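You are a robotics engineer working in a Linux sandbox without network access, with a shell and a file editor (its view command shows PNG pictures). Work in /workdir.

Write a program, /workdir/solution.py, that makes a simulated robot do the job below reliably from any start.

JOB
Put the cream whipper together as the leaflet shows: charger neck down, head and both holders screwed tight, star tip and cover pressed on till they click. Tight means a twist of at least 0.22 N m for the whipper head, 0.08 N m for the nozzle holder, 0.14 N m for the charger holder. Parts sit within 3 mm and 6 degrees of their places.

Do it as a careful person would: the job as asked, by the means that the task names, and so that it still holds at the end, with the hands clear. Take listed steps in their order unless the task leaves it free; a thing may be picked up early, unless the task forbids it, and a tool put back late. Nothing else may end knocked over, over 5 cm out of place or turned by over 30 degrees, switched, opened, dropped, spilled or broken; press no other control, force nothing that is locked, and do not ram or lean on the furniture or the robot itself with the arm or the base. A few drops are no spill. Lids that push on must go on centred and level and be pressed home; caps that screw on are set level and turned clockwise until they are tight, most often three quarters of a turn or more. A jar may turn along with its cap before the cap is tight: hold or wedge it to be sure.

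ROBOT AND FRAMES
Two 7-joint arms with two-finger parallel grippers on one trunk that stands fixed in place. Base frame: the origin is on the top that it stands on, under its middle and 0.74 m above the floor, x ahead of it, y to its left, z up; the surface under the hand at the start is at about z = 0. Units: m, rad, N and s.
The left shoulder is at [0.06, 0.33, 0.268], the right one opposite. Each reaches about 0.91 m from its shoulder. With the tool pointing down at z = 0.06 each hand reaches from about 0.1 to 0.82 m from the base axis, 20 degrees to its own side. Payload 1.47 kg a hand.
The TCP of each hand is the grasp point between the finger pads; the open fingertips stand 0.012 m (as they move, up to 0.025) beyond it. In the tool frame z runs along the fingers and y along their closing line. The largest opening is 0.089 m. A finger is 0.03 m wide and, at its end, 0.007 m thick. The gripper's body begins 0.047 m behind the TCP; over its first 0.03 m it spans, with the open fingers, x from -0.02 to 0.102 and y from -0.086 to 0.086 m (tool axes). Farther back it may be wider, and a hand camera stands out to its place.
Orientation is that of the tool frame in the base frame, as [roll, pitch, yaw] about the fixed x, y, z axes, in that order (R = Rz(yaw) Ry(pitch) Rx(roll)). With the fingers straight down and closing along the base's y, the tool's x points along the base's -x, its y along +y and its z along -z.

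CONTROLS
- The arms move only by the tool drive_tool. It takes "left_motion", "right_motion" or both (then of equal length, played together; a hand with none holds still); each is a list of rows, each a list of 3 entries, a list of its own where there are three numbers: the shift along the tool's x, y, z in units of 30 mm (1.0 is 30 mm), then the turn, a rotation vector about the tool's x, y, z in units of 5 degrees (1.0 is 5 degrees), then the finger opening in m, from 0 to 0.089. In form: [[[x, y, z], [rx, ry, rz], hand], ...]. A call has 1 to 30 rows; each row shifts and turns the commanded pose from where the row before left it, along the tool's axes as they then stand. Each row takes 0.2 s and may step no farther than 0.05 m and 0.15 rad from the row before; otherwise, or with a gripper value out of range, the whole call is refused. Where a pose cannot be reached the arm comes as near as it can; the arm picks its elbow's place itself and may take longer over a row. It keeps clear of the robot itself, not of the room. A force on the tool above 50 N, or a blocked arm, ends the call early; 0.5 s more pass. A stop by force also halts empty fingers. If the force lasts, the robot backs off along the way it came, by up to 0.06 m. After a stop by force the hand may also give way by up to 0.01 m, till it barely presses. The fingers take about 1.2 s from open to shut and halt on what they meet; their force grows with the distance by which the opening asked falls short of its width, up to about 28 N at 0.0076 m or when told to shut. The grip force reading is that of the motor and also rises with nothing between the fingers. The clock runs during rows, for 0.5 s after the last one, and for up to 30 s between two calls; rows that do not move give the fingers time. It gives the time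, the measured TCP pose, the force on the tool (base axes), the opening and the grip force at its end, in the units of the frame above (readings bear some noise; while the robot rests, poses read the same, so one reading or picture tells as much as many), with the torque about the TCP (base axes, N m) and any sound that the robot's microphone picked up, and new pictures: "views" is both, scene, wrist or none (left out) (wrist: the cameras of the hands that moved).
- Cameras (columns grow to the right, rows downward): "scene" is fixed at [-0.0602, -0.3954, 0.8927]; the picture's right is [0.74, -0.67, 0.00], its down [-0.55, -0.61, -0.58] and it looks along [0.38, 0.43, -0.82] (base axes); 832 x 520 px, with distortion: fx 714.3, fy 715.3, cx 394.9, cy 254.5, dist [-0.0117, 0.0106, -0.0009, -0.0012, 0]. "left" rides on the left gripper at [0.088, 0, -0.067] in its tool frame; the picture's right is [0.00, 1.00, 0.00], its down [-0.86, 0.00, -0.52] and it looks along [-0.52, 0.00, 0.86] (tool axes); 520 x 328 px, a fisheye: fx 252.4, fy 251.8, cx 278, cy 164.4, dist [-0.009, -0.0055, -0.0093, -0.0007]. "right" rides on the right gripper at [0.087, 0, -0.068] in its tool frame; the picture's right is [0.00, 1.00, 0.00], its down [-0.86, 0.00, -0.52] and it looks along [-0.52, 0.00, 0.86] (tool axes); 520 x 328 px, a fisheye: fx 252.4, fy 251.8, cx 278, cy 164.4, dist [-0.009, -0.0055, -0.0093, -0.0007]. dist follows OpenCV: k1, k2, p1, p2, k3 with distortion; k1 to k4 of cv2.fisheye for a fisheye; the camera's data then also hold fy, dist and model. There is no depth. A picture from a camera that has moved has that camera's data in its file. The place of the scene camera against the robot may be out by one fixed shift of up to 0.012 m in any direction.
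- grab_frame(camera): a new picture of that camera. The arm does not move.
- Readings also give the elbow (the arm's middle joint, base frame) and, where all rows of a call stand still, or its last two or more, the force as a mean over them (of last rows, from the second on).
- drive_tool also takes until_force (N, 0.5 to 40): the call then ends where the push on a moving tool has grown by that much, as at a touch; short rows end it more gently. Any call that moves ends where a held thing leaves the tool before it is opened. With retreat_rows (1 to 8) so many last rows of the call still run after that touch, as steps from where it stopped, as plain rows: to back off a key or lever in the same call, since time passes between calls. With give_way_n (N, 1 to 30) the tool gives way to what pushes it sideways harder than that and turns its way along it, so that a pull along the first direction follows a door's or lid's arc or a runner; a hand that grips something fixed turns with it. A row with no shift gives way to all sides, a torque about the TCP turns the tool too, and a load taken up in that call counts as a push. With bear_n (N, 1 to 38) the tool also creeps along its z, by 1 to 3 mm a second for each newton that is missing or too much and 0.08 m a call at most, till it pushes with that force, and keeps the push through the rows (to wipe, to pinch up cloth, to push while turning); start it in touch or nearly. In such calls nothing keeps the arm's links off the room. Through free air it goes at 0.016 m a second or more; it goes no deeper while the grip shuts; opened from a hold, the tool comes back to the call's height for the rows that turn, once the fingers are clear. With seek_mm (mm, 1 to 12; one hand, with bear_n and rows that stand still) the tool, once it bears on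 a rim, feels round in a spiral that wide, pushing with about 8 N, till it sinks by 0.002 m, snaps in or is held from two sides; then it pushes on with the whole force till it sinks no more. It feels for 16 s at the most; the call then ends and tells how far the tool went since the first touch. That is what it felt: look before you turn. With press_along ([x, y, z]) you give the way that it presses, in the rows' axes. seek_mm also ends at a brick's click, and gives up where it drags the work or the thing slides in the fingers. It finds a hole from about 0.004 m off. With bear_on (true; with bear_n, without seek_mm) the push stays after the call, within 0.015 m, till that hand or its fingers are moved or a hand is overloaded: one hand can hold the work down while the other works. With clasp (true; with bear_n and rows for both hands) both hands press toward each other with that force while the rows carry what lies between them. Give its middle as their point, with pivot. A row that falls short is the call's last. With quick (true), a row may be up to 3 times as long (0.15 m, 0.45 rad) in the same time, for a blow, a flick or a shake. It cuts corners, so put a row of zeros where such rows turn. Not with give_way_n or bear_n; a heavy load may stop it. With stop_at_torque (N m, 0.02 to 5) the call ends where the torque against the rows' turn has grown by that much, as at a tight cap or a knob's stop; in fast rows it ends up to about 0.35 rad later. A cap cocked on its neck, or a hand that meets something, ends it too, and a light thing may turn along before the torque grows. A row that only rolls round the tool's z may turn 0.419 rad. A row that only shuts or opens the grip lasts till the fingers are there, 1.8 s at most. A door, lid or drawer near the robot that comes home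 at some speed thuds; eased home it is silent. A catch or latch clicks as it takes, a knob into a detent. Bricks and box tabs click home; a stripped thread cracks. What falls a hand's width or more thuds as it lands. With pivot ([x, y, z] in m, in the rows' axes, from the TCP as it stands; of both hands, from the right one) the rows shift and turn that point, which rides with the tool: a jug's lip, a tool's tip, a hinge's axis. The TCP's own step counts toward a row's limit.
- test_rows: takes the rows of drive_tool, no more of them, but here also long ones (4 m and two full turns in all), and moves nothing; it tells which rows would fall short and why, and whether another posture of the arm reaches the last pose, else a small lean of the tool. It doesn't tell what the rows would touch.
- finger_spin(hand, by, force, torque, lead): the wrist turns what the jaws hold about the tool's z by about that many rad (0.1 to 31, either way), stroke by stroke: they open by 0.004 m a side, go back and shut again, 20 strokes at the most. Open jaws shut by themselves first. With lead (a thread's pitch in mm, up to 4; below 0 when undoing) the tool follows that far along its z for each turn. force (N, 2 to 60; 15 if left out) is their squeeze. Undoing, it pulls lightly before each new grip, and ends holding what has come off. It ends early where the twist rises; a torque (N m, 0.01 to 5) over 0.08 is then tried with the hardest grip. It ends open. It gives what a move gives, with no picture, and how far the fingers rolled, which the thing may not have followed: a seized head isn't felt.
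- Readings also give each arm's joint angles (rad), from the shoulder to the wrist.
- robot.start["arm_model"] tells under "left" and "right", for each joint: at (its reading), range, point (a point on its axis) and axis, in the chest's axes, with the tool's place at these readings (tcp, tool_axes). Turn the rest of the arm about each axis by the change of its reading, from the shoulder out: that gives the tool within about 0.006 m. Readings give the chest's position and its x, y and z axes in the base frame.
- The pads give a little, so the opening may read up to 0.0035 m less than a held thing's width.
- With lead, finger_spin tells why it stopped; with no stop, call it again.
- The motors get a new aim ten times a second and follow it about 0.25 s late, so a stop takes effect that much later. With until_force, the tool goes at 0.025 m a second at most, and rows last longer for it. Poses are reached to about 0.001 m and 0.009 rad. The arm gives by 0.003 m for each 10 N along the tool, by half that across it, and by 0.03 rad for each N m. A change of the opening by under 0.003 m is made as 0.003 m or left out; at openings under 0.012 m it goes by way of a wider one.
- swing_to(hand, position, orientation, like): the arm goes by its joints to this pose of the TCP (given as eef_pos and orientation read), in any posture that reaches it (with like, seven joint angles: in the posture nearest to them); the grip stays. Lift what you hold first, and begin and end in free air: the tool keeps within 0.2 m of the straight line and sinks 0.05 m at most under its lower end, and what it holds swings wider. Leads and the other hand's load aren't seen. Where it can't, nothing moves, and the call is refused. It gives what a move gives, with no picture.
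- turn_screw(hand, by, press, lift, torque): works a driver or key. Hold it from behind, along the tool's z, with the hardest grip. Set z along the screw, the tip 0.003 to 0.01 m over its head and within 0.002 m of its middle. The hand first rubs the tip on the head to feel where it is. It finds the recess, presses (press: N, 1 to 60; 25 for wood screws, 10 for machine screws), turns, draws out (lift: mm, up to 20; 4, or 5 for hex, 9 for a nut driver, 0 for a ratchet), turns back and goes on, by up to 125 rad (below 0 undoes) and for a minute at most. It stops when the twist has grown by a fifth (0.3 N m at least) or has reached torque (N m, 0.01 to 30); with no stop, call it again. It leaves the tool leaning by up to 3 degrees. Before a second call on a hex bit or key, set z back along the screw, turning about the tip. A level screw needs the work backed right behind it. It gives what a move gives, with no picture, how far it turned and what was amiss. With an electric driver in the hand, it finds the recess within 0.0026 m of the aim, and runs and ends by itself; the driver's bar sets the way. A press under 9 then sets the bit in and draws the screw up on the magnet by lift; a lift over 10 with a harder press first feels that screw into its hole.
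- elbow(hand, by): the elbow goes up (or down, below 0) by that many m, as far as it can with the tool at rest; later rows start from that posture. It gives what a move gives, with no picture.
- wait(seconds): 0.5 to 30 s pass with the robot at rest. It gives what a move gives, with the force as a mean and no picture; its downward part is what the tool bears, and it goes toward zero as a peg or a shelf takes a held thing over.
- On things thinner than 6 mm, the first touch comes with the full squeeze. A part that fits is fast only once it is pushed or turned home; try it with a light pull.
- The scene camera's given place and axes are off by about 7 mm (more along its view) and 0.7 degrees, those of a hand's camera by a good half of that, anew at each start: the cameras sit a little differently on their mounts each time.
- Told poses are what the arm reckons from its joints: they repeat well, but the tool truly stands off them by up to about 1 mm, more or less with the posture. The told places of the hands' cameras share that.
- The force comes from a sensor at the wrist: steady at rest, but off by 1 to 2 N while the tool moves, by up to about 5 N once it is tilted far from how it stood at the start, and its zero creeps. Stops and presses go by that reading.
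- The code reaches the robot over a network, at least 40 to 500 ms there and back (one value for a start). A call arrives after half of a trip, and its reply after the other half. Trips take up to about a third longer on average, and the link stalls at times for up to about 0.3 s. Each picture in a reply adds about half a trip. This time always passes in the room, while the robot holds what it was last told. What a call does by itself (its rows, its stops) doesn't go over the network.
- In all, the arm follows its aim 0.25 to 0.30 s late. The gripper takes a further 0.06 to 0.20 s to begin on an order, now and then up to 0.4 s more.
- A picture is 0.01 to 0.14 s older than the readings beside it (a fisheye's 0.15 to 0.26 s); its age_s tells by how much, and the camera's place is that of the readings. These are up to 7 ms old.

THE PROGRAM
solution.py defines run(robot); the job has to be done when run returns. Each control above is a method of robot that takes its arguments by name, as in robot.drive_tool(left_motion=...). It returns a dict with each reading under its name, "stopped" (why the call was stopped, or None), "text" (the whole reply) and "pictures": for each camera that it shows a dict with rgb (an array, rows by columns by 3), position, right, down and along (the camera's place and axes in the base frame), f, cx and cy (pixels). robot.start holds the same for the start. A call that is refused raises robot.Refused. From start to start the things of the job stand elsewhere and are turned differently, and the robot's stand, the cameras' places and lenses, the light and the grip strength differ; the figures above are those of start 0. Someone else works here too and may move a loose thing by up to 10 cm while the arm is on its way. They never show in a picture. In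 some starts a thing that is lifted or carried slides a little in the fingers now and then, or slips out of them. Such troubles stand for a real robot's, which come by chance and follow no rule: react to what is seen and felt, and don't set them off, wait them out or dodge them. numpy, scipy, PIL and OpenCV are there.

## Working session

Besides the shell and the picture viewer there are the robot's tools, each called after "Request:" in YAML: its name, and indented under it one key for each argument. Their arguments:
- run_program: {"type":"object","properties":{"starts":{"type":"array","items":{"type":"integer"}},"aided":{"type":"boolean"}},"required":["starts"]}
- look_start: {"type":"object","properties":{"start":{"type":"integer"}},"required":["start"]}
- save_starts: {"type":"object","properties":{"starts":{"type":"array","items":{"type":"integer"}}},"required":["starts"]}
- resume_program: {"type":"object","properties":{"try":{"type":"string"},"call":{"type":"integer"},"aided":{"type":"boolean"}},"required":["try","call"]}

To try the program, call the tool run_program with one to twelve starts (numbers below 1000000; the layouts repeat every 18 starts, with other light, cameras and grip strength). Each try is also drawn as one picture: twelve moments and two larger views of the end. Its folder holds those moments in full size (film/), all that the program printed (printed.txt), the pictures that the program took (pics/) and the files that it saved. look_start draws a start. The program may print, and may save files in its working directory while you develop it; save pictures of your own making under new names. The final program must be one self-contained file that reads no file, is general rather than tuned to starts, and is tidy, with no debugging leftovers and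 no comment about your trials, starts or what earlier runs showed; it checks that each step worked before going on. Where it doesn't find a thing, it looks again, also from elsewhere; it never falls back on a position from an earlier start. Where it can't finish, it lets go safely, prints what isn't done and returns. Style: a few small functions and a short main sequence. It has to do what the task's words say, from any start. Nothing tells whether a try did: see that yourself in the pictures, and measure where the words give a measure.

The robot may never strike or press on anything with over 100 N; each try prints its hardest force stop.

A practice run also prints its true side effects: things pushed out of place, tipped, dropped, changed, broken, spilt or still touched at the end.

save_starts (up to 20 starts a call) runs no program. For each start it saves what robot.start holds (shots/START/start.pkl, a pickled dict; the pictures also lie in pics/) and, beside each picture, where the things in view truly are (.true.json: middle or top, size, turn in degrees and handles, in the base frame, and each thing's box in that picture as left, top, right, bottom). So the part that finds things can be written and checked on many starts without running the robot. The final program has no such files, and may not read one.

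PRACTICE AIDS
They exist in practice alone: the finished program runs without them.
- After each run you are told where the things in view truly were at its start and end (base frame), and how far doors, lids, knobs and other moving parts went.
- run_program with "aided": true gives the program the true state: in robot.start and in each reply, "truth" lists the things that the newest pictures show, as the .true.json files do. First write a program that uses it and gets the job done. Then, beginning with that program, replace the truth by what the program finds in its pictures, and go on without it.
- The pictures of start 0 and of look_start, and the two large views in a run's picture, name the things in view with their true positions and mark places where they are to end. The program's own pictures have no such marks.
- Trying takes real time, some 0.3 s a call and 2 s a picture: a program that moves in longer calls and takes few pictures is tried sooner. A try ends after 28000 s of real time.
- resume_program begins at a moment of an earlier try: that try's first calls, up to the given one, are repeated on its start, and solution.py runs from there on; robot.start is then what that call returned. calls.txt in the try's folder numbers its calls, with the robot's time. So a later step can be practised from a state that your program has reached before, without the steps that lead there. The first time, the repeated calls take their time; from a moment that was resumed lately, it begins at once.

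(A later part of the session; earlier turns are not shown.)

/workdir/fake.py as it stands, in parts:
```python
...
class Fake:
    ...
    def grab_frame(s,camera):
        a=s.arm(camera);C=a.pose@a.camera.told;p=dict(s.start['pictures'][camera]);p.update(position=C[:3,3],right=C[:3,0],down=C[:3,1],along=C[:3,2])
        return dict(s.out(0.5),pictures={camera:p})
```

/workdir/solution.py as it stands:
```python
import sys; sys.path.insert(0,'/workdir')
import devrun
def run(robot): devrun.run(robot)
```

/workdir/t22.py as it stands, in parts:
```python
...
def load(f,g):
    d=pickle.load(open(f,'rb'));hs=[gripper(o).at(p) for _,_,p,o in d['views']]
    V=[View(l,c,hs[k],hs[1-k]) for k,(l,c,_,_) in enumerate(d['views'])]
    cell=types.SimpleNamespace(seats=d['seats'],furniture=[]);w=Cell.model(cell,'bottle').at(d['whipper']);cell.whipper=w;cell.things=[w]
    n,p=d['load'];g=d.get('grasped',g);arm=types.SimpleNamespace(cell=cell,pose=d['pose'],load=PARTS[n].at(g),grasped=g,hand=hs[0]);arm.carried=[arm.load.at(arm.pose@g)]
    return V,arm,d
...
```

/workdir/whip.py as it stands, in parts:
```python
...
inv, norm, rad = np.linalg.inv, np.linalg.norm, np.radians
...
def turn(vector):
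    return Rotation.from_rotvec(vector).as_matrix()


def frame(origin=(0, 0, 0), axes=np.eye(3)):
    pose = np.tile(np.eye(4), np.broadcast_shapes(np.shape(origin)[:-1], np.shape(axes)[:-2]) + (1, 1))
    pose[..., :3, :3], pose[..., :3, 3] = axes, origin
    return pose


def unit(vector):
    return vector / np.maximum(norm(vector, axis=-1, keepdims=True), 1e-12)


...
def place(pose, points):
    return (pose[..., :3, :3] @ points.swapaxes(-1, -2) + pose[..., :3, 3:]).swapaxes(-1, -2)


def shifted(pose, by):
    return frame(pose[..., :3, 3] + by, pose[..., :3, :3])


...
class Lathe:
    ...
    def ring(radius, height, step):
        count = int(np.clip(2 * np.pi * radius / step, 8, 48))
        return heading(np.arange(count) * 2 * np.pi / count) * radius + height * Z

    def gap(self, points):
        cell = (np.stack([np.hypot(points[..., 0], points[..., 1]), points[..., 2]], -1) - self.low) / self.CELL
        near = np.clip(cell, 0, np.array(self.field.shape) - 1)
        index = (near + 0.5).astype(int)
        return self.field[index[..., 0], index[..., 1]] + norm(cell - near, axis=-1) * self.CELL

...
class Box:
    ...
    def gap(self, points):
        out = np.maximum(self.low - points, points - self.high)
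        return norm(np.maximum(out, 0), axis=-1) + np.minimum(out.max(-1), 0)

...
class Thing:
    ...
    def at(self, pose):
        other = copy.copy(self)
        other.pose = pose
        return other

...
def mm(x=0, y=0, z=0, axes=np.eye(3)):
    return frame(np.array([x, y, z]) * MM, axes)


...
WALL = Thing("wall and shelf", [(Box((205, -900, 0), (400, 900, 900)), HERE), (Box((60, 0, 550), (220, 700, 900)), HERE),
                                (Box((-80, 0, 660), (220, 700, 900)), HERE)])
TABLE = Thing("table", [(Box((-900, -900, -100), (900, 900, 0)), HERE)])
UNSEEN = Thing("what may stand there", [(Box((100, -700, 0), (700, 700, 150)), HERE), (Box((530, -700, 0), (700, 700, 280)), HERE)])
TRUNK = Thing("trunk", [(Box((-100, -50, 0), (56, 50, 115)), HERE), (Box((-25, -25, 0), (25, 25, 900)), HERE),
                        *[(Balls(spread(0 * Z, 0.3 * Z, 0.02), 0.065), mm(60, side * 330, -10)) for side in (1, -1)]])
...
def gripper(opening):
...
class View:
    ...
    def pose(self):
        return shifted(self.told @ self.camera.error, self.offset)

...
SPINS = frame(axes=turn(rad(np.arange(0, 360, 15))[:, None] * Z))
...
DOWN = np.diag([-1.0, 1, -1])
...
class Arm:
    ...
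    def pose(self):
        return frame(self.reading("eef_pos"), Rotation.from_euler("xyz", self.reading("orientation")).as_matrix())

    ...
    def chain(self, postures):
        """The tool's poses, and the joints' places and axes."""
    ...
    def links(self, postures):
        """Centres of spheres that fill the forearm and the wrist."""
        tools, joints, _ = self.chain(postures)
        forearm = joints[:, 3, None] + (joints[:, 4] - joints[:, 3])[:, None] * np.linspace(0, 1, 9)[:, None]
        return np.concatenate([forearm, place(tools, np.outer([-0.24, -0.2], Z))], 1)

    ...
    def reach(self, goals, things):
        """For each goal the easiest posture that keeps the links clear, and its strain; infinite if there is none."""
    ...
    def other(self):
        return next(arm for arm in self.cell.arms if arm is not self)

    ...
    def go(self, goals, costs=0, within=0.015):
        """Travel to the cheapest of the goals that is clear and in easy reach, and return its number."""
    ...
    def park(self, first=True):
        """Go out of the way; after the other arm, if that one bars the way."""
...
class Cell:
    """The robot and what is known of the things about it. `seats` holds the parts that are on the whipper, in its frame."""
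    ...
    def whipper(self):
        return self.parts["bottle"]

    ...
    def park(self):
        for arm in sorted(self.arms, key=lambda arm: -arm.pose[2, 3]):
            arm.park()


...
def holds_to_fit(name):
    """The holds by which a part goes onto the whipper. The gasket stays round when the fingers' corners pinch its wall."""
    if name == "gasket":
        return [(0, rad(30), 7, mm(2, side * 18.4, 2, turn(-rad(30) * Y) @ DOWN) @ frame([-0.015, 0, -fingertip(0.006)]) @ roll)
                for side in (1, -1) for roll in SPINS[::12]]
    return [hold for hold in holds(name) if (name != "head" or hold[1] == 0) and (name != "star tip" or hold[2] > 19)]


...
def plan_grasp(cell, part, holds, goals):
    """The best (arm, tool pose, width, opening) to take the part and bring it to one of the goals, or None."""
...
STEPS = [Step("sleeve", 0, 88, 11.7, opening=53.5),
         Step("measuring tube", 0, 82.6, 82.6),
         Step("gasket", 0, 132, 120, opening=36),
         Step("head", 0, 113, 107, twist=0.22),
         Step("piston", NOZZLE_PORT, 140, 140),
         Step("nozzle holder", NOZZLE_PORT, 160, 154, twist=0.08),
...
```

```bash
cd /workdir && ls runs/047_start4 | head -30; sed -n 150,160p runs/047_start4/calls.txt | cut -c1-400; grep -n REFUSED runs/047_*/log.txt | cut -c1-60; cat plan_test.py | head -90
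```

```text
calls.txt
calls_full.txt
ck_measuring_tube.pkl
ck_sleeve.pkl
film
film.png
log.txt
lu0099.pkl
lu0104.pkl
o0067_rev_bottle.jpg
o0078_rev_sleeve.jpg
o0086_sight_sleeve.jpg
o0099_find_in_hand_sleeve.jpg
o0104_find_in_hand_sleeve.jpg
o0111_inspect_sleeve.jpg
o0124_rev_measuring_tube.jpg
o0140_rev_bottle.jpg
o0150_rev_measuring_tube.jpg
o0171_rev_bottle.jpg
o0181_rev_measuring_tube.jpg
o0201_rev_bottle.jpg
o0211_rev_measuring_tube.jpg
o0239_rev_bottle.jpg
o0249_rev_measuring_tube.jpg
o0270_rev_bottle.jpg
o0280_rev_measuring_tube.jpg
pics
printed.txt
solution.py
150 278.9 s grab_frame
151 286.2 s swing_to
152 287.8 s swing_to
153 290.1 s swing_to
154 316.3 s swing_to
155 318.7 s swing_to
156 321.1 s swing_to
157 324.8 s swing_to
158 327.4 s swing_to
159 330.5 s swing_to
160 332.7 s swing_to
runs/047_start10/log.txt:96:  #477 swing_to REFUSED it found
runs/047_start14/log.txt:68:  #301 swing_to REFUSED it found
runs/047_start4/log.txt:42:  #157 swing_to REFUSED it found 
runs/047_start4/log.txt:53:  #187 swing_to REFUSED it found 
runs/047_start4/log.txt:64:  #220 swing_to REFUSED it found 
runs/047_start4/log.txt:78:  #256 swing_to REFUSED it found 
runs/047_start4/log.txt:90:  #287 swing_to REFUSED it found 
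runs/047_start5/log.txt:163:  #907 swing_to REFUSED it found
runs/047_start6/log.txt:205:  #1077 swing_to REFUSED it foun
runs/047_start7/log.txt:597:  #892 swing_to REFUSED it found
runs/047_start7/log.txt:620:  #913 swing_to REFUSED it found
runs/047_start7/log.txt:675:  #965 swing_to REFUSED it found
runs/047_start7/log.txt:705:  #993 swing_to REFUSED it found
runs/047_start9/log.txt:178:  #942 swing_to REFUSED it found
runs/047_start9/log.txt:187:  #980 swing_to REFUSED it found
runs/047_start9/log.txt:196:  #1017 swing_to REFUSED it foun
runs/047_start9/log.txt:205:  #1054 swing_to REFUSED it foun
runs/047_start9/log.txt:214:  #1093 swing_to REFUSED it foun
# planning test: kinematic fake, vision stubbed
import os,warnings;warnings.simplefilter("ignore")
import sys,io,pickle,time,traceback,types
from fake import *
import whip as W
from multiprocessing import Pool
GT=pickle.load(open('gt.pkl','rb'))
class F2(Fake):
    def __init__(s,start):
        super().__init__(start);s.block={'left':0,'right':0};s.notes=[]
    def drive_tool(s,left_motion=None,right_motion=None,**k):
        h='left' if left_motion else 'right';a=s.arm(h);T=a.pose;q=a.posture[None];rows=left_motion or right_motion
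        assert 1<=len(rows)<=30
        for sh,r,o in rows:
            assert norm(sh)*0.03<0.0501 and 0<=o<=0.089,(sh,r,o)
            T=T@frame(np.array(sh)*0.03,turn(np.array(r)*rad(5)));q,ok=a.solve(T[None],q,0)
            if not ok[0]:
                d=norm(a.chain(q)[0][0][:3,3]-T[:3,3])
                if d>1e-3 or Rotation.from_matrix(a.chain(q)[0][0][:3,:3].T@T[:3,:3]).magnitude()>0.13: s.notes.append(f'short {h} {d*1e3:.0f}mm {np.round(q[0],1)} {sys._getframe(4).f_code.co_name}');break
        s.put(h,q[0],T);s.state[h+'_opening']=max(o,s.block[h])
        if o>s.block[h]+1e-3: s.block[h]=0
        if 'bear_n' not in k and (sys._getframe(3).f_code.co_name=='wind_back' or 'until_force' not in k and np.any([r[0] for r in rows])):
            P=place(T,a.outline())
            for t in a.obstacles():
                if (g:=clearance(P,[t]))<-0.001: s.notes.append(f'HIT {h} {t.name} {g*1e3:.0f} in {sys._getframe(4).f_code.co_name}')
        return s.out(0.7+0.2*len(rows))
def one(st):
    rb=F2(st);G=GT[st];out=io.StringIO();sys.stdout=out;t0=time.time();W.RNG=np.random.default_rng(0)
    parts={m.name:m.at(G['parts'][m.name]) for m in TN.values()}
    for n in('sleeve','gasket'):
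        if parts[n].axis[2]<-0.5: parts[n]=parts[n].at(parts[n].pose@mm(0,0,parts[n].solids[0][0].height*1e3,turn(np.pi*X)))
    W.find_furniture=lambda v:[f.at(p) for f,p in zip((LEFT_BOARD,RIGHT_BOARD,LEAFLET),G['F'])]
    W.search=lambda v,p,sc:(0.6,parts[p.name]);W.best_fit=lambda v,ps,sc:(0.6,ps[0]);W.refined=lambda v,p,sc:(0.6,p)
    W.fit=lambda v,loose,*a,**k:[0.6]*len(loose);W.nearest_views=lambda *a:[];W.Arm.look=lambda a,o=0:rb.out(1.2) and types.SimpleNamespace(offset=0)
    def inspect(cell,step,views):
        z=cell.seats[step.name][2,3]*1e3 if step.name in cell.seats else None
        cell.mount(step.name,mm(step.x,0,step.seat if z is not None or (step.name=='sleeve' and st%2) else step.rest))
    W.inspect=inspect
    def push(arm,most,enough):
        if most>20: arm.cell.clicked=True
    W.push=push
    cnt=[0]
    def wind_on(arm,tight,zero):
        a=2.6-arm.roll(arm.posture);n=int(a/0.3)+1;arm.drive([(0*Z,a/n*Z)]*n,bear_n=3);cnt[0]+=a;print(f' st{np.degrees(a):.0f}',end='')
        op0=sys._getframe(1).f_locals['opening']*1e3;room=min(clearance(place(arm.pose@sp,gripper(round(op)).surface),[arm.other.hand]) for sp in SPINS for op in (op0,arm.reading('opening')*1e3));rb.notes.append(f'handgap{room*1e3:.0f}')
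        if cnt[0]>6*np.pi:
            arm.drive([(0*Z,(6*np.pi-cnt[0])/n*Z)]*n,bear_n=3);cnt[0]=0;rb.t+=45;return True
    W.wind_on=wind_on
    W.register=lambda *a:None;W.gauge=lambda *a:None;W.find_in_hand=lambda arm,v:arm.carried[0]
    og=O['grip']
    def grip(arm,o):
        fn=sys._getframe(1)
        if fn.f_code.co_name=='pick' and o==0: rb.block[arm.side]=fn.f_locals['width']*MM
        if fn.f_code.co_name=='bottle_held' and o<0.05: rb.block[arm.side]=0.051;print(f' [hold {arm.side} az{np.degrees(bearing(-arm.pose[:3,2])):.0f} {np.min(fn.f_locals["costs"],1).round(1)}]',end='')
        if fn.f_code.co_name in('screw_tight','stroke') and o==0: rb.block[arm.side]=bands(fn.f_locals['step'].name)[0][0]
        og(arm,o)
        if fn.f_code.co_name=='touch_lightly': rb.state[arm.side+'_gripper_force']=1.5
    W.Arm.grip=grip
    def plan(cell,part,holds,goals):
        t=time.time();r=O['plan_grasp'](cell,part,holds,goals)
        if r: h=inv(part.pose)@r[1]@frame(fingertip(r[2]*MM)*Z);print(f' ({r[0].side[0]} lean{np.degrees(np.arccos(-h[2,2].clip(-1,1))):.0f} z{h[2,3]*1e3:.0f} w{r[2]:.0f}+{r[3]-r[2]:.0f} {time.time()-t:.0f}s)',end='')
        else: print(f' (none {time.time()-t:.0f}s)',end='')
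        return r
    W.plan_grasp=plan
    def fit_part(cell,step):
        print(f'\n   {step.name}:',end='');t=time.time();O['fit_part'](cell,step);print(f' {rb.t:.0f}s cpu{time.time()-t:.0f}',*dict.fromkeys(rb.notes),end='');rb.notes.clear()
    W.fit_part=fit_part
    def route(a,goal,e):
        t=time.time();r=O['route'](a,goal,e)
        if time.time()-t>3 or not len(r): rb.notes.append(f'route{e} {a.side} {time.time()-t:.0f}s n{len(r)} {sys._getframe(2).f_code.co_name}'+(f' {np.round(a.posture,1)}>{np.round(goal,1)}' if VERB else ''))
        return r
    W.Arm.route=route
    def tinit(e,*a):
        print(' <'+'>'.join(f'{f.name}:{f.lineno}' for f in traceback.extract_stack()[:-1] if 'whip' in f.filename)[-110:]+'>',end='');Exception.__init__(e,*a)
        if VERB: c=rb.cell;c.robot=None;pickle.dump(c,open(f'/tmp/cell{st}.pkl','wb'));c.robot=rb;raise SystemError
    W.Trouble.__init__=tinit
    def init(c,robot): rb.cell=c;O['init'](c,robot)
    W.Cell.__init__=init
    try: W.run(rb)
    except SystemError: print(*rb.notes)
    except Exception: print(traceback.format_exc()[-400:])
    sys.stdout=sys.__stdout__
    return f'== {st} cpu {time.time()-t0:.0f} calls {rb.n} t {rb.t:.0f}'+out.getvalue()
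VERB=bool(os.environ.get("V"))
O=dict(route=W.Arm.route,grip=W.Arm.grip,plan_grasp=W.plan_grasp,fit_part=W.fit_part,init=W.Cell.__init__)
if __name__=='__main__':
    with Pool(int(os.environ.get("NP",2))) as p:
        for r in p.imap(one,[int(a) for a in sys.argv[1:]] or range(18)): print(r,flush=True)
```

View /workdir/shots/4/pics/000_scene.png

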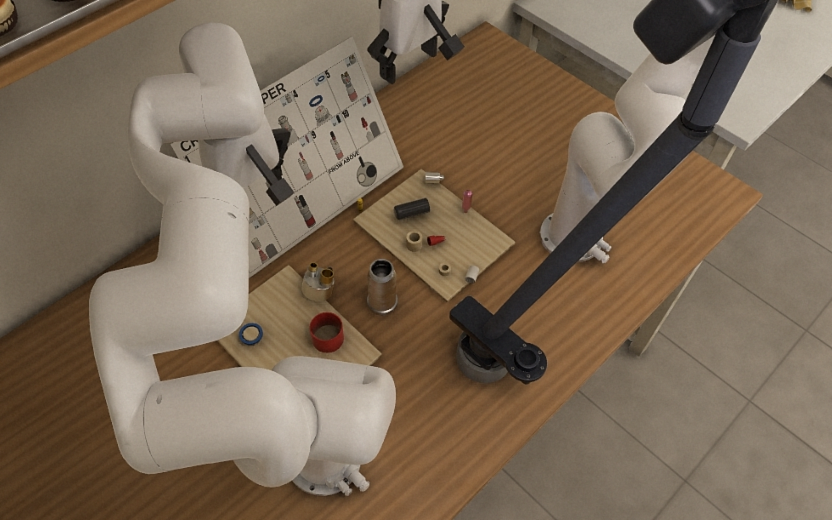

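```bash
cd /workdir && for s in "4 151,158" "9 937,943" ; do set -- $s; grep -E "^  #($(seq -s'|' ${2%,*} ${2#*,})) " runs/047_start$1/calls_full.txt | cut -c1-130; echo; done; cat > t30.py <<'E'
import pickle,sys,numpy as np
from whip import *
np.set_printoptions(precision=2,suppress=True,linewidth=200)
for st,ck,name in [(4,'measuring_tube','measuring tube'),(9,'cover','cover')]:
    cell,n,tr=pickle.load(open(f'runs/047_start{st}/ck_{ck}.pkl','rb'))
    step=next(s for s in STEPS if s.name==name)
    part=cell.parts[name]
    arm,tool,w,o=plan_grasp(cell,part,holds_to_fit(name),cell.whipper.pose@mm(step.x,0,step.rest)@SPINS)
    print(st,arm.side,tool[:3,3],tool[:3,2],tool[:3,0],'part axis',part.axis)
    for lift in (0,0.04,0.095):
        q,s=arm.reach(shifted(tool,lift*Z)[None],[*cell.room,*cell.things])
        L=arm.links(q)[0]
        print(' lift',lift,q[0],s,'links-trunk',(TRUNK.gap(L,0.3)*1e3).round(),'hand',(TRUNK.gap(place(shifted(tool,lift*Z),gripper(45).surface),0.3).min()*1e3).round())
        print(arm.chain(q)[1][0].round(3).tolist())
print(arm.points,arm.axes,arm.limits,arm.zero)
E
python t30.py
```

```text
  #151 286s w649 reach_for swing l  p[162.8 178.4 235.5] F[0.  0.  0.2] Mz0.040 o88.7 g0 j7 -1.09 
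  #152 288s w652 reach_for swing l  p[274.5 309.5 302.6] F[ 0.  -0.9  0.4] Mz0.010 o88.7 g0 j7 -1.57 
  #153 290s w656 reach_for swing l  p[220.4 519.1 349.9] F[0.  0.1 0.5] Mz0.000 o88.7 g0 j7 -2.03 
  #154 316s w705 reach_for swing r  p[ 338.8 -381.2  688.9] F[ 1.4  0.5 -0.8] Mz-0.010 o45.2 g0 j7 -0.67 
  #155 319s w708 reach_for swing r  p[ 172.3 -474.7  973.3] F[ 1.4  2.2 -2.8] Mz-0.080 o45.2 g0 j7 0.67 
  #156 321s w711 reach_for swing r  p[-130.7 -158.9  888.8] F[ 1.3  1.7 -2.5] Mz-0.020 o45.2 g0 j7 0.92 
  #158 325s w720 take_stock swing r  p[ 299.2 -274.2  668.7] F[ 1.4  0.4 -0.5] Mz-0.010 o45.2 g0 j7 -0.56 

  #937 1410s w3583 reach_for swing r  p[ 283.4 -276.8  257.5] F[0.4 0.5 0.8] Mz-0.020 o88.8 g0 j7 -1.22 
  #938 1412s w3585 reach_for swing r  p[ 219.3 -520.5  349.8] F[0.4 0.2 0.7] Mz-0.030 o88.8 g0 j7 -2.03 
  #939 1414s w3587 reach_for drive l  p[220.5 520.1 350.5] F[-0.3 -0.3  0.1] Mz0.000 o36.8 g0 j7 -2.02 
  #940 1417s w3590 reach_for swing l  p[409.5 345.9 335.4] F[-0.2  0.1  0.1] Mz-0.010 o36.8 g0 j7 -0.49 
  #941 1420s w3593 reach_for swing l  p[403.8  35.3 248.1] F[-0.5 -0.2 -0.2] Mz-0.010 o36.8 g0 j7 1.04 
  #943 1422s w3595 take_stock swing l  p[408.7 347.4 335.3] F[-0.5 -0.4  0.2] Mz-0.010 o36.8 g0 j7 -0.50 

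4 right [0.04 0.22 0.03] [ 0.6   0.08 -0.8 ] [0.79 0.11 0.6 ] part axis [-0.98 -0.14  0.14]
 lift 0 [-0.34 -1.19  1.98  1.85  0.55  0.84  1.39] [2.38] links-trunk [229. 199. 168. 142. 125. 115. 107. 112. 130. 147. 126.] hand 4.0
[[0.06, -0.33, 0.268], [0.06, -0.33, 0.268], [-0.196, -0.239, 0.377], [-0.188, -0.191, 0.358], [-0.111, 0.123, 0.222], [-0.111, 0.123, 0.222], [-0.052, 0.207, 0.153]]
 lift 0.04 [-0.31 -1.13  1.91  1.86  0.5   0.89  1.38] [2.28] links-trunk [229. 202. 170. 143. 124. 114. 107. 112. 131. 147. 126.] hand 4.0
[[0.06, -0.33, 0.268], [0.06, -0.33, 0.268], [-0.193, -0.25, 0.393], [-0.185, -0.2, 0.377], [-0.112, 0.123, 0.261], [-0.112, 0.123, 0.261], [-0.052, 0.207, 0.193]]
 lift 0.095 [-0.27 -1.06  1.82  1.85  0.44  0.97  1.35] [2.15] links-trunk [228. 205. 172. 143. 123. 113. 106. 112. 132. 150. 126.] hand 3.0
[[0.06, -0.33, 0.268], [0.06, -0.33, 0.268], [-0.187, -0.262, 0.411], [-0.179, -0.211, 0.4], [-0.113, 0.123, 0.315], [-0.113, 0.123, 0.315], [-0.052, 0.207, 0.248]]
9 left [ 0.13 -0.19  0.04] [-0.    0.01 -1.  ] [0.49 0.87 0.01] part axis [-0.49 -0.87 -0.01]
 lift 0 [ 1.22  0.48  0.23  2.   -0.16  0.69  2.61] [0.89] links-trunk [157. 131. 110.  97.  95.  97. 102. 117. 140.  87.  87.] hand 29.0
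[[0.06, 0.33, 0.268], [0.06, 0.33, 0.268], [0.107, 0.202, 0.528], [0.111, 0.156, 0.504], [0.128, -0.119, 0.286], [0.128, -0.119, 0.286], [0.129, -0.194, 0.188]]
 lift 0.04 [ 1.2   0.4   0.26  1.98 -0.14  0.78  2.59] [0.81] links-trunk [170. 141. 115.  98.  92.  94.  99. 115. 139.  92.  87.] hand 29.0
[[0.06, 0.33, 0.268], [0.06, 0.33, 0.268], [0.102, 0.223, 0.538], [0.107, 0.175, 0.518], [0.127, -0.119, 0.326], [0.127, -0.119, 0.326], [0.129, -0.194, 0.228]]
 lift 0.095 [ 1.17  0.31  0.29  1.94 -0.11  0.92  2.57] [0.73] links-trunk [188. 154. 123. 100.  89.  91.  95. 111. 138. 113.  96.] hand 30.0
[[0.06, 0.33, 0.268], [0.06, 0.33, 0.268], [0.095, 0.247, 0.547], [0.1, 0.197, 0.531], [0.125, -0.119, 0.381], [0.125, -0.119, 0.381], [0.129, -0.194, 0.283]]
[[0.06 0.33 0.27]
 [0.06 0.33 0.27]
 [0.03 0.53 0.48]
 [0.07 0.51 0.5 ]
 [0.34 0.3  0.56]
 [0.34 0.3  0.56]
 [0.39 0.24 0.46]] [[ 0.    0.   -1.  ]
 [ 0.99  0.15  0.  ]
 [ 0.11 -0.69 -0.71]
 [ 0.6   0.61 -0.51]
 [-0.7   0.71  0.03]
 [ 0.71  0.7   0.  ]
 [-0.   -0.    1.  ]] [[-3.05 -2.02 -3.05 -0.05 -3.05 -1.66 -3.05]
 [ 3.05  2.06  3.05  3.16  3.05  3.11  3.05]] [ 1.42 -0.78 -0.81  2.2  -0.54  1.54 -2.35]
```

```bash
cd /workdir && grep -E "^  #(34[5-9]|35[0-1]) " runs/047_start3/calls_full.txt | cut -c1-330; ls shots | head -40 | tr '\n' ' '; cat fake.py | head -50; python - <<'E'
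import pickle
s=pickle.load(open('shots/4/start.pkl','rb'))
print(s.keys()); print({k:v for k,v in s['pictures']['scene'].items() if k!='rgb'}); print(s['arm_model'])
E
```

```text
  #345 517s w1071 bottle_held swing r  p[ 269.4 -395.4  269.9] F[-0.2  0.4  0.1] Mz-0.010 o88.8 g0 j7 -0.68 
  #346 519s w1073 bottle_held swing r  p[ 219.9 -520.7  349.9] F[-0.2  0.7  0.2] Mz0.000 o88.8 g0 j7 -2.03 
  #347 520s w1074 bottle_held drive l  p[219.6 519.7 349.7] F[-0.5  0.4  0.2] Mz-0.010 o69.6 g0 j7 -2.02 
  #348 522s w1076 bottle_held swing l  p[339.  440.7 340.2] F[-0.5 -0.4  0.7] Mz0.070 o69.6 g0 j7 -2.09 
  #349 524s w1078 bottle_held swing l  p[418.3 309.  313.5] F[-0.9 -0.8  0.8] Mz0.150 o69.6 g0 j7 -2.24 the left forearm leant on something, up to 23 N / stops so far: 1 / stopped (left hand): the arm was blocked (forearm on something outside); the commanded pose is now the measured one
  #350 526s w1080 take_stock swing l  p[338.9 436.3 337.2] F[-0.1 -0.3  0.6] Mz0.030 o69.6 g0 j7 -2.13 stops so far: 1
  #351 527s w1081 take_stock swing l  p[219.5 520.1 350.3] F[-0.6  0.4  0.1] Mz0.000 o69.6 g0 j7 -2.02 stops so far: 1
0 1 10 11 12 13 14 15 16 17 2 3 4 5 6 7 8 9 # kinematic stand-in for the robot (no physics, no pictures)
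from dev import *
import pickle
class Fake:
    class Refused(Exception): pass
    def __init__(s,start):
        s.start=pickle.load(open(f'/workdir/shots/{start}/start.pkl','rb'));s.state={k:v for k,v in s.start.items()};s.state['stopped']=None;s.n=0;s.t=0;s.cell=None
    def arm(s,h): return s.cell.arms[h=='right']
    def put(s,h,q,T=None):
        T=s.arm(h).chain(np.array(q)[None])[0][0] if T is None else T
        s.state[h+'_joint angles']=list(q);s.state[h+'_eef_pos']=list(T[:3,3]);s.state[h+'_orientation']=list(Rotation.from_matrix(T[:3,:3]).as_euler('xyz'))
    def out(s,dt): s.n+=1;s.t+=dt;s.state['time']=s.t;s.state['text']='';return dict(s.state)
    def swing_to(s,hand,position,orientation,like): s.put(hand,like);return s.out(2)
    def drive_tool(s,left_motion=None,right_motion=None,**k):
        h='left' if left_motion else 'right';a=s.arm(h);T=a.pose;q=a.posture[None]
        for sh,r,o in left_motion or right_motion:
            T=T@frame(np.array(sh)*0.03,turn(np.array(r)*rad(5)));q,ok=a.solve(T[None],q,0)
            if not ok[0]: print('   !! row falls short',h,np.round(q,2))
        s.put(h,q[0],T);s.state[h+'_opening']=o;return s.out(0.7+0.2*len(left_motion or right_motion))
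    def wait(s,seconds): return s.out(seconds)
    def grab_frame(s,camera):
        a=s.arm(camera);C=a.pose@a.camera.told;p=dict(s.start['pictures'][camera]);p.update(position=C[:3,3],right=C[:3,0],down=C[:3,1],along=C[:3,2])
        return dict(s.out(0.5),pictures={camera:p})
dict_keys(['stopped', 'text', 'time', 'left_eef_pos', 'left_orientation', 'left_ft_force', 'left_ft_torque', 'left_opening', 'left_gripper_force', 'left_joint angles', 'left_elbow', 'right_eef_pos', 'right_orientation', 'right_ft_force', 'right_ft_torque', 'right_opening', 'right_gripper_force', 'right_joint angles', 'right_elbow', 'chest position', 'chest axes', 'pictures', 'arm_model'])
{'position': array([-0.3003,  0.5344,  1.1656]), 'right': array([-0.6863, -0.7273,  0.    ]), 'down': array([-0.5934,  0.56  , -0.5782]), 'along': array([ 0.4205, -0.3968, -0.8159]), 'f': 714.3, 'cx': 394.9, 'cy': 254.5, 'fy': 715.3, 'dist': array([-0.0117,  0.0106, -0.0009, -0.0012,  0.    ]), 'model': 'radial', 'age_s': 0.031}
{'left': {'at': [0.91822, -0.65834, -0.33336, 2.21604, -0.20228, 1.55631, -2.48779], 'range': [[-3.05433, 3.05433], [-2.02458, 2.05949], [-3.05433, 3.05433], [-0.05236, 3.15905], [-3.05433, 3.05433], [-1.65806, 3.10669], [-3.05433, 3.05433]], 'point': [[0.06, 0.33, 0.0], [0.06, 0.33, 0.0], [-0.0488, 0.4724, 0.2318], [-0.0114, 0.4517, 0.2622], [0.2708, 0.2551, 0.3333], [0.2708, 0.2551, 0.3333], [0.3312, 0.2089, 0.2364]], 'axis': [[0.0, 0.0, -1.0], [0.7946, 0.6072, 0.0], [0.3715, -0.4861, -0.791], [0.5936, 0.7794, -0.2002], [-0.7938, 0.6081, 0.0138], [0.6081, 0.7938, 0.0007], [-0.0009, -0.0002, 1.0]], 'slides': [False, False, False, False, False, False, False], 'tcp': [0.3313, 0.2089, 0.0866], 'tool_axes': [[-1.0, 0.0, -0.0009], [0.0, 1.0, 0.0002], [0.0009, 0.0002, -1.0]]}, 'right': {'at':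 [1.0636, -0.4667, -0.39183, 2.02929, -0.17314, 1.54811, -2.4274], 'range': [[-3.05433, 3.05433], [-2.02458, 2.05949], [-3.05433, 3.05433], [-0.05236, 3.15905], [-3.05433, 3.05433], [-1.65806, 3.10669], [-3.05433, 3.05433]], 'point': [[0.06, -0.33, 0.0], [0.06, -0.33, 0.0], [-0.004, -0.4452, 0.2617], [0.0345, -0.4171, 0.2835], [0.3033, -0.2018, 0.3522], [0.3033, -0.2018, 0.3522], [0.3608, -0.152, 0.2552]], 'axis': [[0.0, 0.0, 1.0], [-0.8741, 0.4857, 0.0], [-0.2185, -0.3933, 0.8931], [-0.6423, 0.747, 0.1718], [0.7555, 0.6548, -0.0224], [-0.6549, 0.7557, -0.0005], [0.0006, -0.0001, -1.0]], 'slides': [False, False, False, False, False, False, False], 'tcp': [0.3609, -0.152, 0.1054], 'tool_axes': [[-1.0, 0.0001, -0.0006], [0.0001, 1.0, -0.0001], [0.0006, -0.0001, -1.0]]}}
```

```bash
cd /workdir && cat > t31.py <<'E'
import pickle,sys,numpy as np,cv2
from fake import *
from whip import *
def spheres(arm,q):
    tools,P,A=[x[0] for x in arm.chain(q[None])]
    up=unit(P[2]-P[1]);fore=unit(A[4]*np.sign(A[4]@(P[4]-P[3])));tz=tools[:3,2]
    S=[]
    def cap(a,b,r,n=4):
        for t in np.linspace(0,1,n): S.append((a+(b-a)*t,r))
    exec(open('armdef.py').read())
    return S
def draw(pic,S,scale=2):
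    im=cv2.resize(pic['rgb'][...,::-1].copy(),None,fx=scale,fy=scale,interpolation=cv2.INTER_CUBIC)
    R=np.array([pic['right'],pic['down'],pic['along']]);mask=np.zeros(im.shape[:2],np.uint8)
    for c,r in S:
        l=R@(c-pic['position'])
        if l[2]<0.05: continue
        d=unit(l);u=unit(np.cross(d,Y));v=np.cross(d,u);ring=l+r/np.sqrt(1-(r/norm(l))**2)*(np.cos(np.linspace(0,6.28,40))[:,None]*u+np.sin(np.linspace(0,6.28,40))[:,None]*v)
        px=(ring[:,:2]/ring[:,2:]*pic['f']+[pic['cx'],pic['cy']])*scale
        cv2.fillConvexPoly(mask,px.astype(np.int32),1)
        p=(l[:2]/l[2]*pic['f']+[pic['cx'],pic['cy']])*scale;cv2.circle(im,tuple(p.astype(int)),3,(0,0,255),-1)
    cs,_=cv2.findContours(mask,cv2.RETR_LIST,cv2.CHAIN_APPROX_NONE);cv2.drawContours(im,cs,-1,(0,255,0),1)
    return im
if __name__=='__main__':
    ims=[]
    for st in map(int,sys.argv[1:]):
        rb=Fake(st);cell=Cell(rb);S=[]
        for a in cell.arms: S+=spheres(a,a.posture)
        ims.append(draw(rb.start['pictures']['scene'],S,1))
    cv2.imwrite('/tmp/o.png',np.vstack([np.hstack(ims[i:i+2]) for i in range(0,len(ims),2)]))
E
cat > armdef.py <<'E'
cap(P[1]-0.2*Z,P[1],0.06)
cap(P[1],P[1]+0.065*A[1],0.058,2)
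cap(P[1]+0.065*A[1],P[1]+0.17*up+0.01*A[1],0.055)
cap(P[1]+0.17*up,P[2],0.05)
cap(P[3],P[3]-0.06*A[3],0.05,2)
cap(P[3]-0.06*A[3],P[4]-0.22*fore-0.01*A[3],0.048)
cap(P[4]-0.22*fore,P[4]-0.09*fore,0.048)
cap(P[4]-0.09*fore,P[4]+0.045*A[5],0.042)
cap(P[4],P[6]-0.097*tz,0.042,3)
cap(P[6]-0.13*tz,P[6]-0.02*tz,0.042,3)
E
python t31.py 4 0 7 9
```

```text
(no output)
```

View /tmp/o.png

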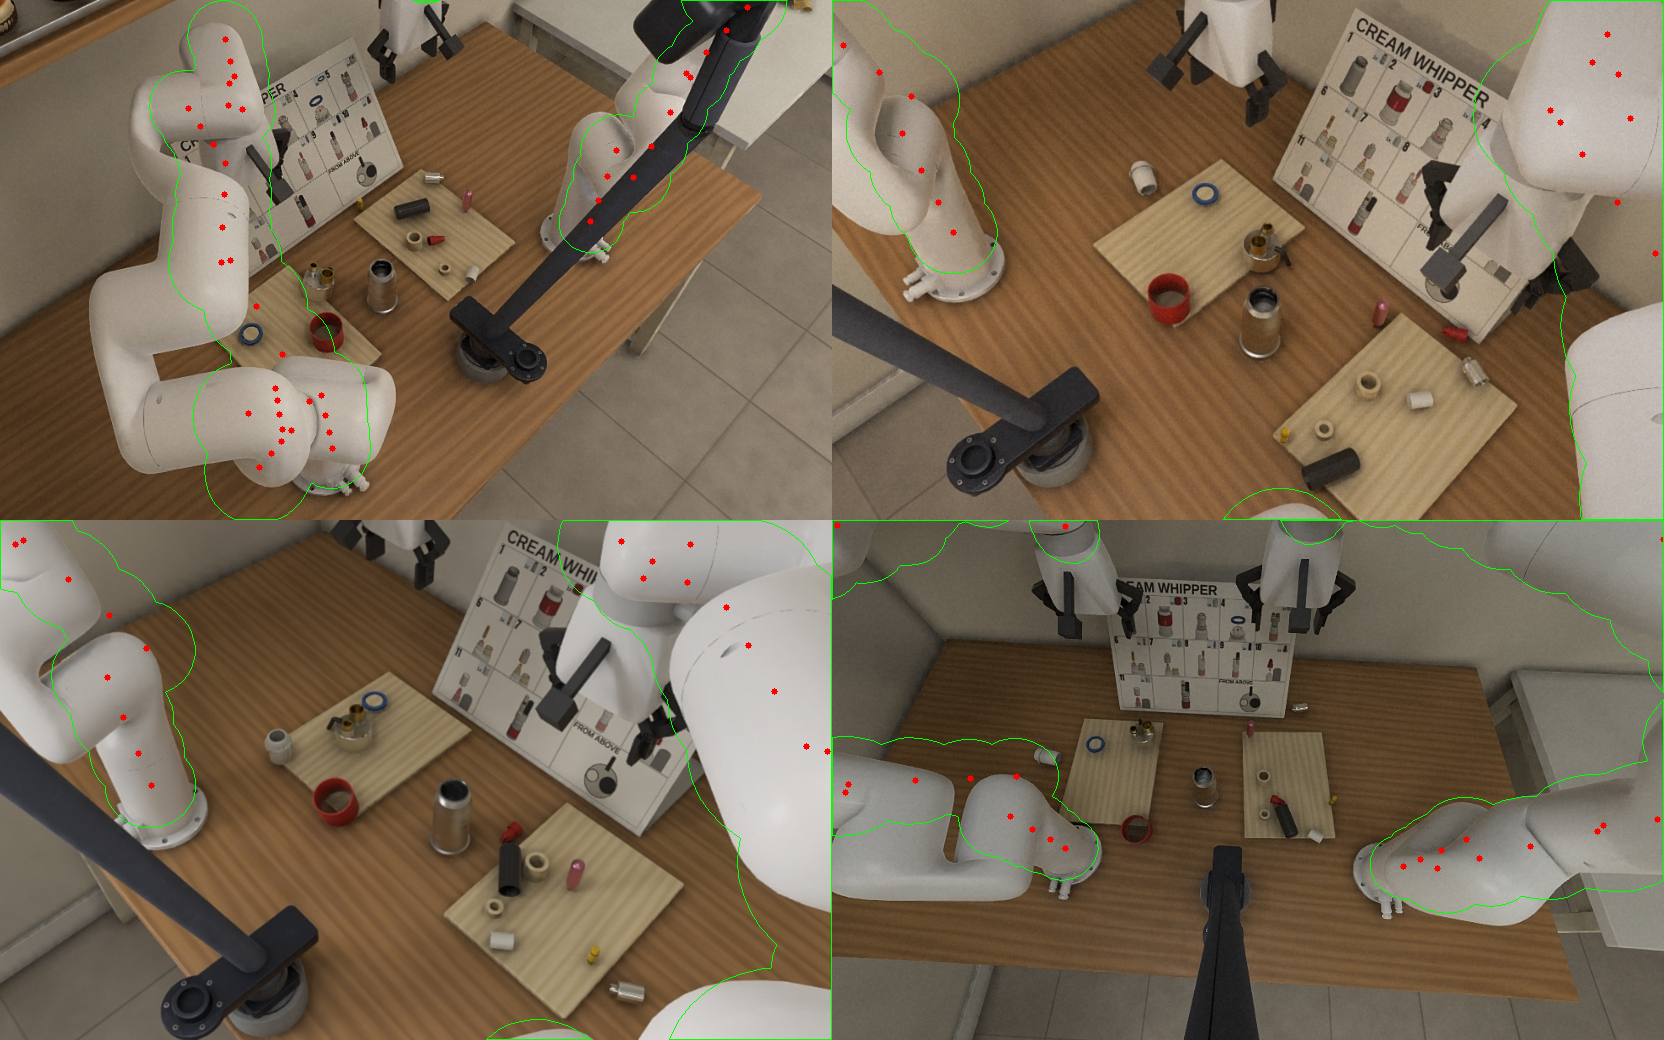

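```bash
cd /workdir && cat > armdef.py <<'E'
s=-arm.outward
cap(P[1]-0.2*Z,P[1],0.055)
cap(P[1],P[1]+0.075*s*A[1],0.058,2)
cap(P[1]+0.095*s*A[1],P[1]+0.13*up+0.095*s*A[1],0.04)
cap(P[1]+0.13*up+0.09*s*A[1],P[1]+0.14*up,0.05)
cap(P[1]+0.14*up,P[2],0.05)
cap(P[3],P[3]-0.075*s*A[3],0.05,2)
cap(P[3]-0.09*s*A[3],P[4]-0.23*fore-0.09*s*A[3],0.04)
cap(P[4]-0.23*fore-0.09*s*A[3],P[4]-0.22*fore,0.048)
cap(P[4]-0.22*fore,P[4]-0.12*fore,0.048)
cap(P[4]-0.1*fore+0.03*s*A[5],P[4]+0.06*s*A[5],0.035)
cap(P[4],P[6]-0.097*tz,0.042,3)
cap(P[6]-0.13*tz,P[6]-0.02*tz,0.04,3)
E
python t31.py 4 1 5 9
cat > probe1.py <<'E'
import sys; sys.path.insert(0,'/workdir')
import pickle,numpy as np
from whip import *
def run(robot):
    cell=Cell(robot);out=[]
    def shot():
        r=robot.grab_frame(camera='scene');out.append((r['pictures']['scene'],[a.posture for a in cell.arms]))
    cell.room=[TABLE,TRUNK,WALL.at(frame(0.43*X)),UNSEEN]
    for arm in cell.arms:
        arm.other.park()
        for x,y,z,yaw,tilt,roll in [(0.3,-0.05,0.24,0,0,0),(0.3,-0.1,0.24,-90,50,0),(0.3,-0.1,0.22,-90,90,0),(0.35,0.1,0.23,0,60,0),(0.35,0.05,0.23,-45,90,90),(0.3,0.1,0.25,90,30,0),(0.3,0.0,0.25,180,30,0)]:
            axes=turn(arm.outward*rad(yaw)*Z)@turn(-rad(tilt)*Y)@DOWN@turn(rad(roll)*Z)
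            try: arm.go(frame((x,arm.outward*y,z),axes)[None]);shot()
            except Trouble as e: print(e)
    pickle.dump((out,robot.start['arm_model']),open('arms.pkl','wb'))
E
cp probe1.py solution.py
```

```text
(no output)
```

View /tmp/o.png

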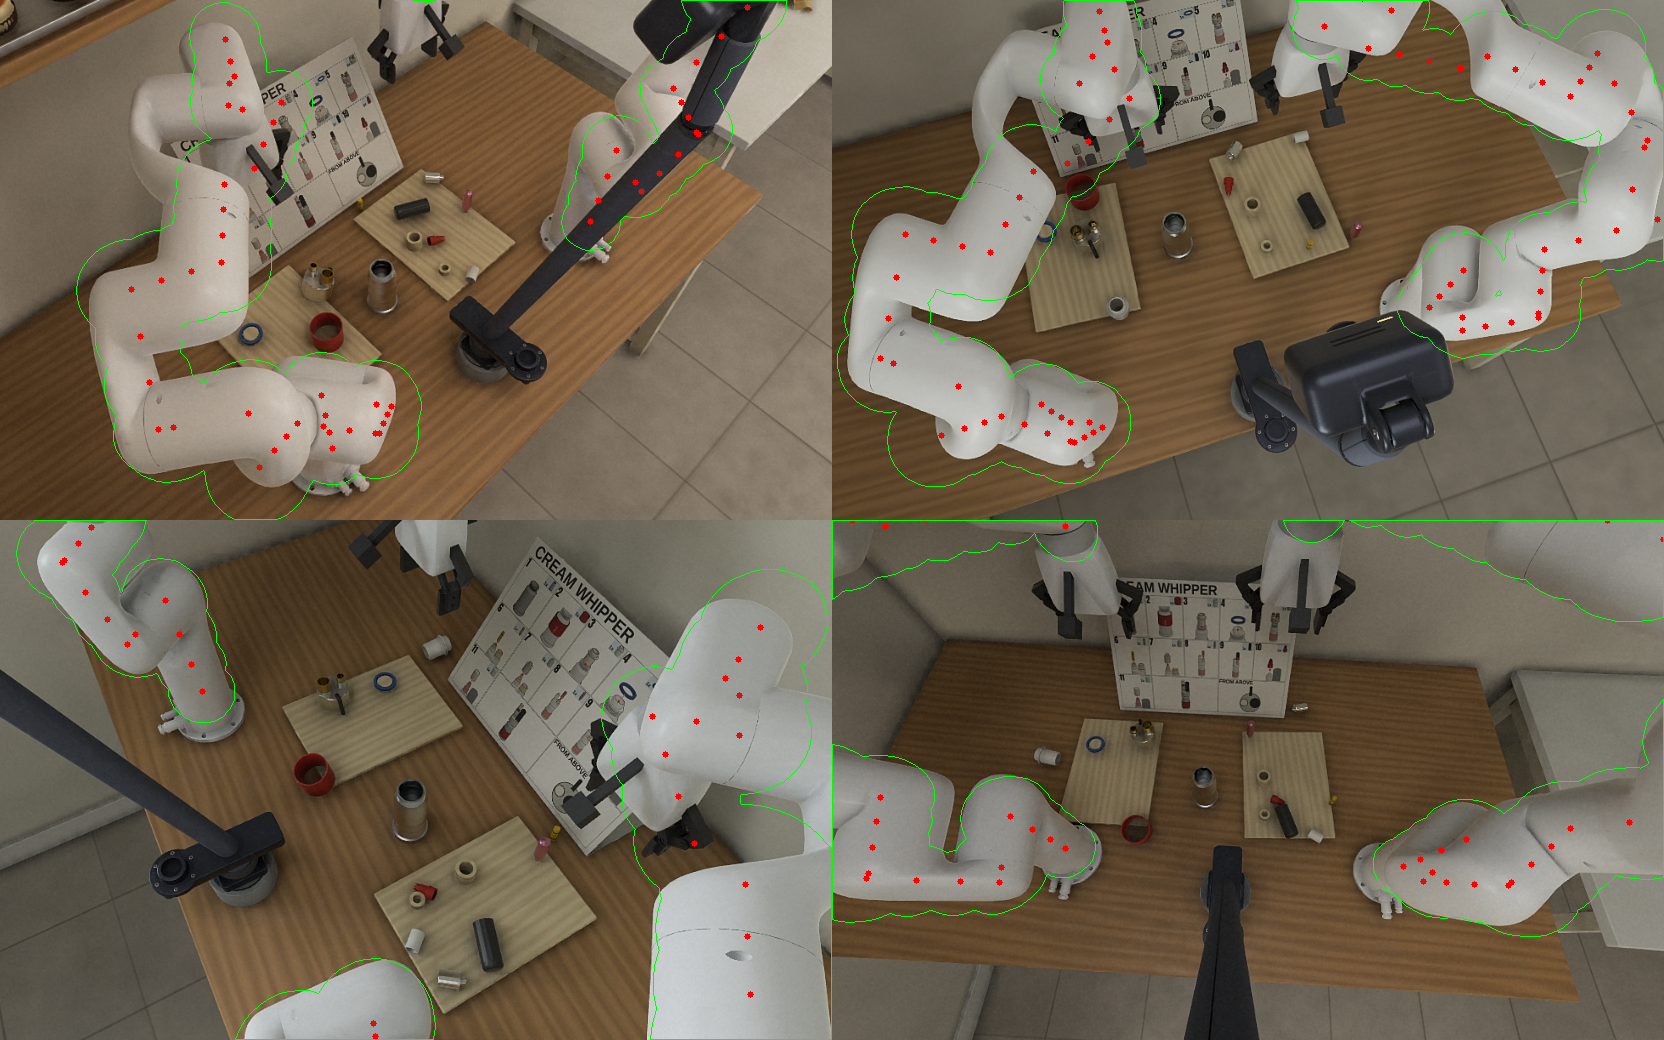

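Request:
run_program:
  starts: [4,9]
  aided: true

```text
start 4: the program ran to its end; ended at 60 s after 38 calls; force stops 0; side effects: none; picture: runs/048_start4/film.png
truly, at the start (base frame, m): whipper bottle middle [0.213, 0.053, 0.059], turned -79.0 degrees; grip sleeve middle [0.222, 0.181, 0.032], turned 75.0 degrees; measuring tube middle [0.078, 0.223, 0.019], turned -84.0 degrees; gasket middle [0.32, 0.28, 0.022], turned 90.0 degrees; valve piston middle [0.405, -0.065, 0.019], turned 164.0 degrees; cream charger middle [0.249, -0.217, 0.042], turned -22.0 degrees; whipper head middle [0.318, 0.11, 0.033], turned -168.0 degrees; nozzle holder middle [0.352, -0.229, 0.021], turned -170.0 degrees; charger holder middle [0.323, -0.132, 0.024], turned 63.0 degrees; star tip middle [0.236, -0.12, 0.017], turned -24.0 degrees; tip cover middle [0.131, -0.108, 0.019], turned -95.0 degrees; drying board middle [0.265, 0.23, 0.012], turned -90.0 degrees; leaflet middle [0.525, -0.003, 0.133], turned -90.0 degrees; drying board middle [0.262, -0.135, 0.019], turned -90.0 degrees
truly, at the end (base frame, m): whipper bottle middle [0.213, 0.053, 0.059], turned -79.0 degrees; grip sleeve middle [0.222, 0.181, 0.032], turned 75.0 degrees; measuring tube middle [0.078, 0.223, 0.019], turned -84.0 degrees; gasket middle [0.32, 0.28, 0.022], turned 90.0 degrees; valve piston middle [0.405, -0.065, 0.019], turned 164.0 degrees; cream charger middle [0.249, -0.217, 0.042], turned -22.0 degrees; whipper head middle [0.318, 0.11, 0.033], turned -168.0 degrees; nozzle holder middle [0.352, -0.229, 0.021], turned -170.0 degrees; charger holder middle [0.323, -0.132, 0.024], turned 63.0 degrees; star tip middle [0.236, -0.12, 0.017], turned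 -24.0 degrees; tip cover middle [0.131, -0.108, 0.019], turned -95.0 degrees; leaflet middle [0.525, -0.003, 0.133], turned -90.0 degrees; drying board middle [0.262, -0.135, 0.019], turned -90.0 degrees; drying board middle [0.265, 0.23, 0.012], turned -90.0 degrees
the left arm finds no free way
the left arm finds no free way
the right arm finds no free way
the right arm finds no free way

start 9: the program ran to its end; ended at 54 s after 39 calls; force stops 0; side effects: none; picture: runs/048_start9/film.png
truly, at the start (base frame, m): whipper bottle middle [0.21, 0.058, 0.059], turned -86.0 degrees; grip sleeve middle [0.115, 0.195, 0.028], turned -114.0 degrees; measuring tube middle [0.281, 0.435, 0.019], turned -1.0 degrees; gasket middle [0.32, 0.33, 0.022], turned 90.0 degrees; valve piston middle [0.207, -0.226, 0.028], turned 20.0 degrees; cream charger middle [0.372, -0.038, 0.042], turned 76.0 degrees; whipper head middle [0.359, 0.221, 0.038], turned -70.0 degrees; nozzle holder middle [0.464, -0.162, 0.011], turned -165.0 degrees; charger holder middle [0.155, -0.124, 0.024], turned -154.0 degrees; star tip middle [0.203, -0.109, 0.017], turned -18.0 degrees; tip cover middle [0.128, -0.187, 0.019], turned -32.0 degrees; leaflet middle [0.53, 0.086, 0.133], turned -90.0 degrees; drying board middle [0.265, 0.28, 0.012], turned -90.0 degrees; drying board middle [0.258, -0.126, 0.019], turned -87.0 degrees
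truly, at the end (base frame, m): whipper bottle middle [0.21, 0.058, 0.059], turned -86.0 degrees; grip sleeve middle [0.115, 0.195, 0.028], turned -114.0 degrees; measuring tube middle [0.281, 0.435, 0.019], turned -1.0 degrees; gasket middle [0.32, 0.33, 0.022], turned 90.0 degrees; valve piston middle [0.207, -0.226, 0.028], turned 20.0 degrees; cream charger middle [0.372, -0.038, 0.042], turned 76.0 degrees; whipper head middle [0.359, 0.221, 0.038], turned -70.0 degrees; nozzle holder middle [0.464, -0.162, 0.011], turned -165.0 degrees; charger holder middle [0.155, -0.124, 0.024], turned -154.0 degrees; star tip middle [0.203, -0.109, 0.017], turned -18.0 degrees; tip cover middle [0.128, -0.187, 0.019], turned -32.0 degrees; drying board middle [0.258, -0.126, 0.019], turned -87.0 degrees; leaflet middle [0.53, 0.086, 0.133], turned -90.0 degrees; drying board middle [0.265, 0.28, 0.012], turned -90.0 degrees
the left arm finds no free way
the left arm finds no free way
the right arm finds no free way
the right arm finds no free way
```

```bash
cd /workdir && cat > armdef.py <<'E'
s=-arm.outward
cap(P[1]-0.2*Z,P[1],0.055)
cap(P[1],P[1]+0.06*s*A[1],0.055,2)
cap(P[1]+0.065*s*A[1],P[1]+0.13*up+0.065*s*A[1],0.05)
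cap(P[1]+0.13*up+0.065*s*A[1],P[1]+0.14*up,0.05)
cap(P[1]+0.14*up,P[2],0.05)
cap(P[3],P[3]-0.06*s*A[3],0.05,2)
cap(P[3]-0.06*s*A[3],P[4]-0.25*fore-0.06*s*A[3],0.05)
cap(P[4]-0.25*fore-0.06*s*A[3],P[4]-0.25*fore,0.05)
cap(P[4]-0.25*fore,P[4]-0.14*fore,0.05)
cap(P[4]-0.14*fore,P[4]-0.075*fore-0.055*s*A[5],0.04,3)
cap(P[4]-0.075*fore-0.055*s*A[5],P[4]-0.055*s*A[5],0.04,3)
cap(P[4],P[6]-0.097*tz,0.04,3)
cap(P[6]-0.11*tz,P[6]-0.02*tz,0.04,3)
E
cat > t32.py <<'E'
from t31 import *
ims=[]
for st in (4,):
    out,model=pickle.load(open(f'runs/048_start{st}/arms.pkl','rb'));rb=Fake(st);cell=Cell(rb)
    for pic,qs in out:
        S=[]
        for a,q in zip(cell.arms,qs): S+=spheres(a,q)
        ims.append(draw(pic,S,1))
sel=[ims[int(i)] for i in sys.argv[1:]]
cv2.imwrite('/tmp/o.png',np.vstack([np.hstack(sel[i:i+2]) for i in range(0,len(sel),2)]))
E
python t32.py 0 1 2 5 6 7
```

```text
(no output)
```

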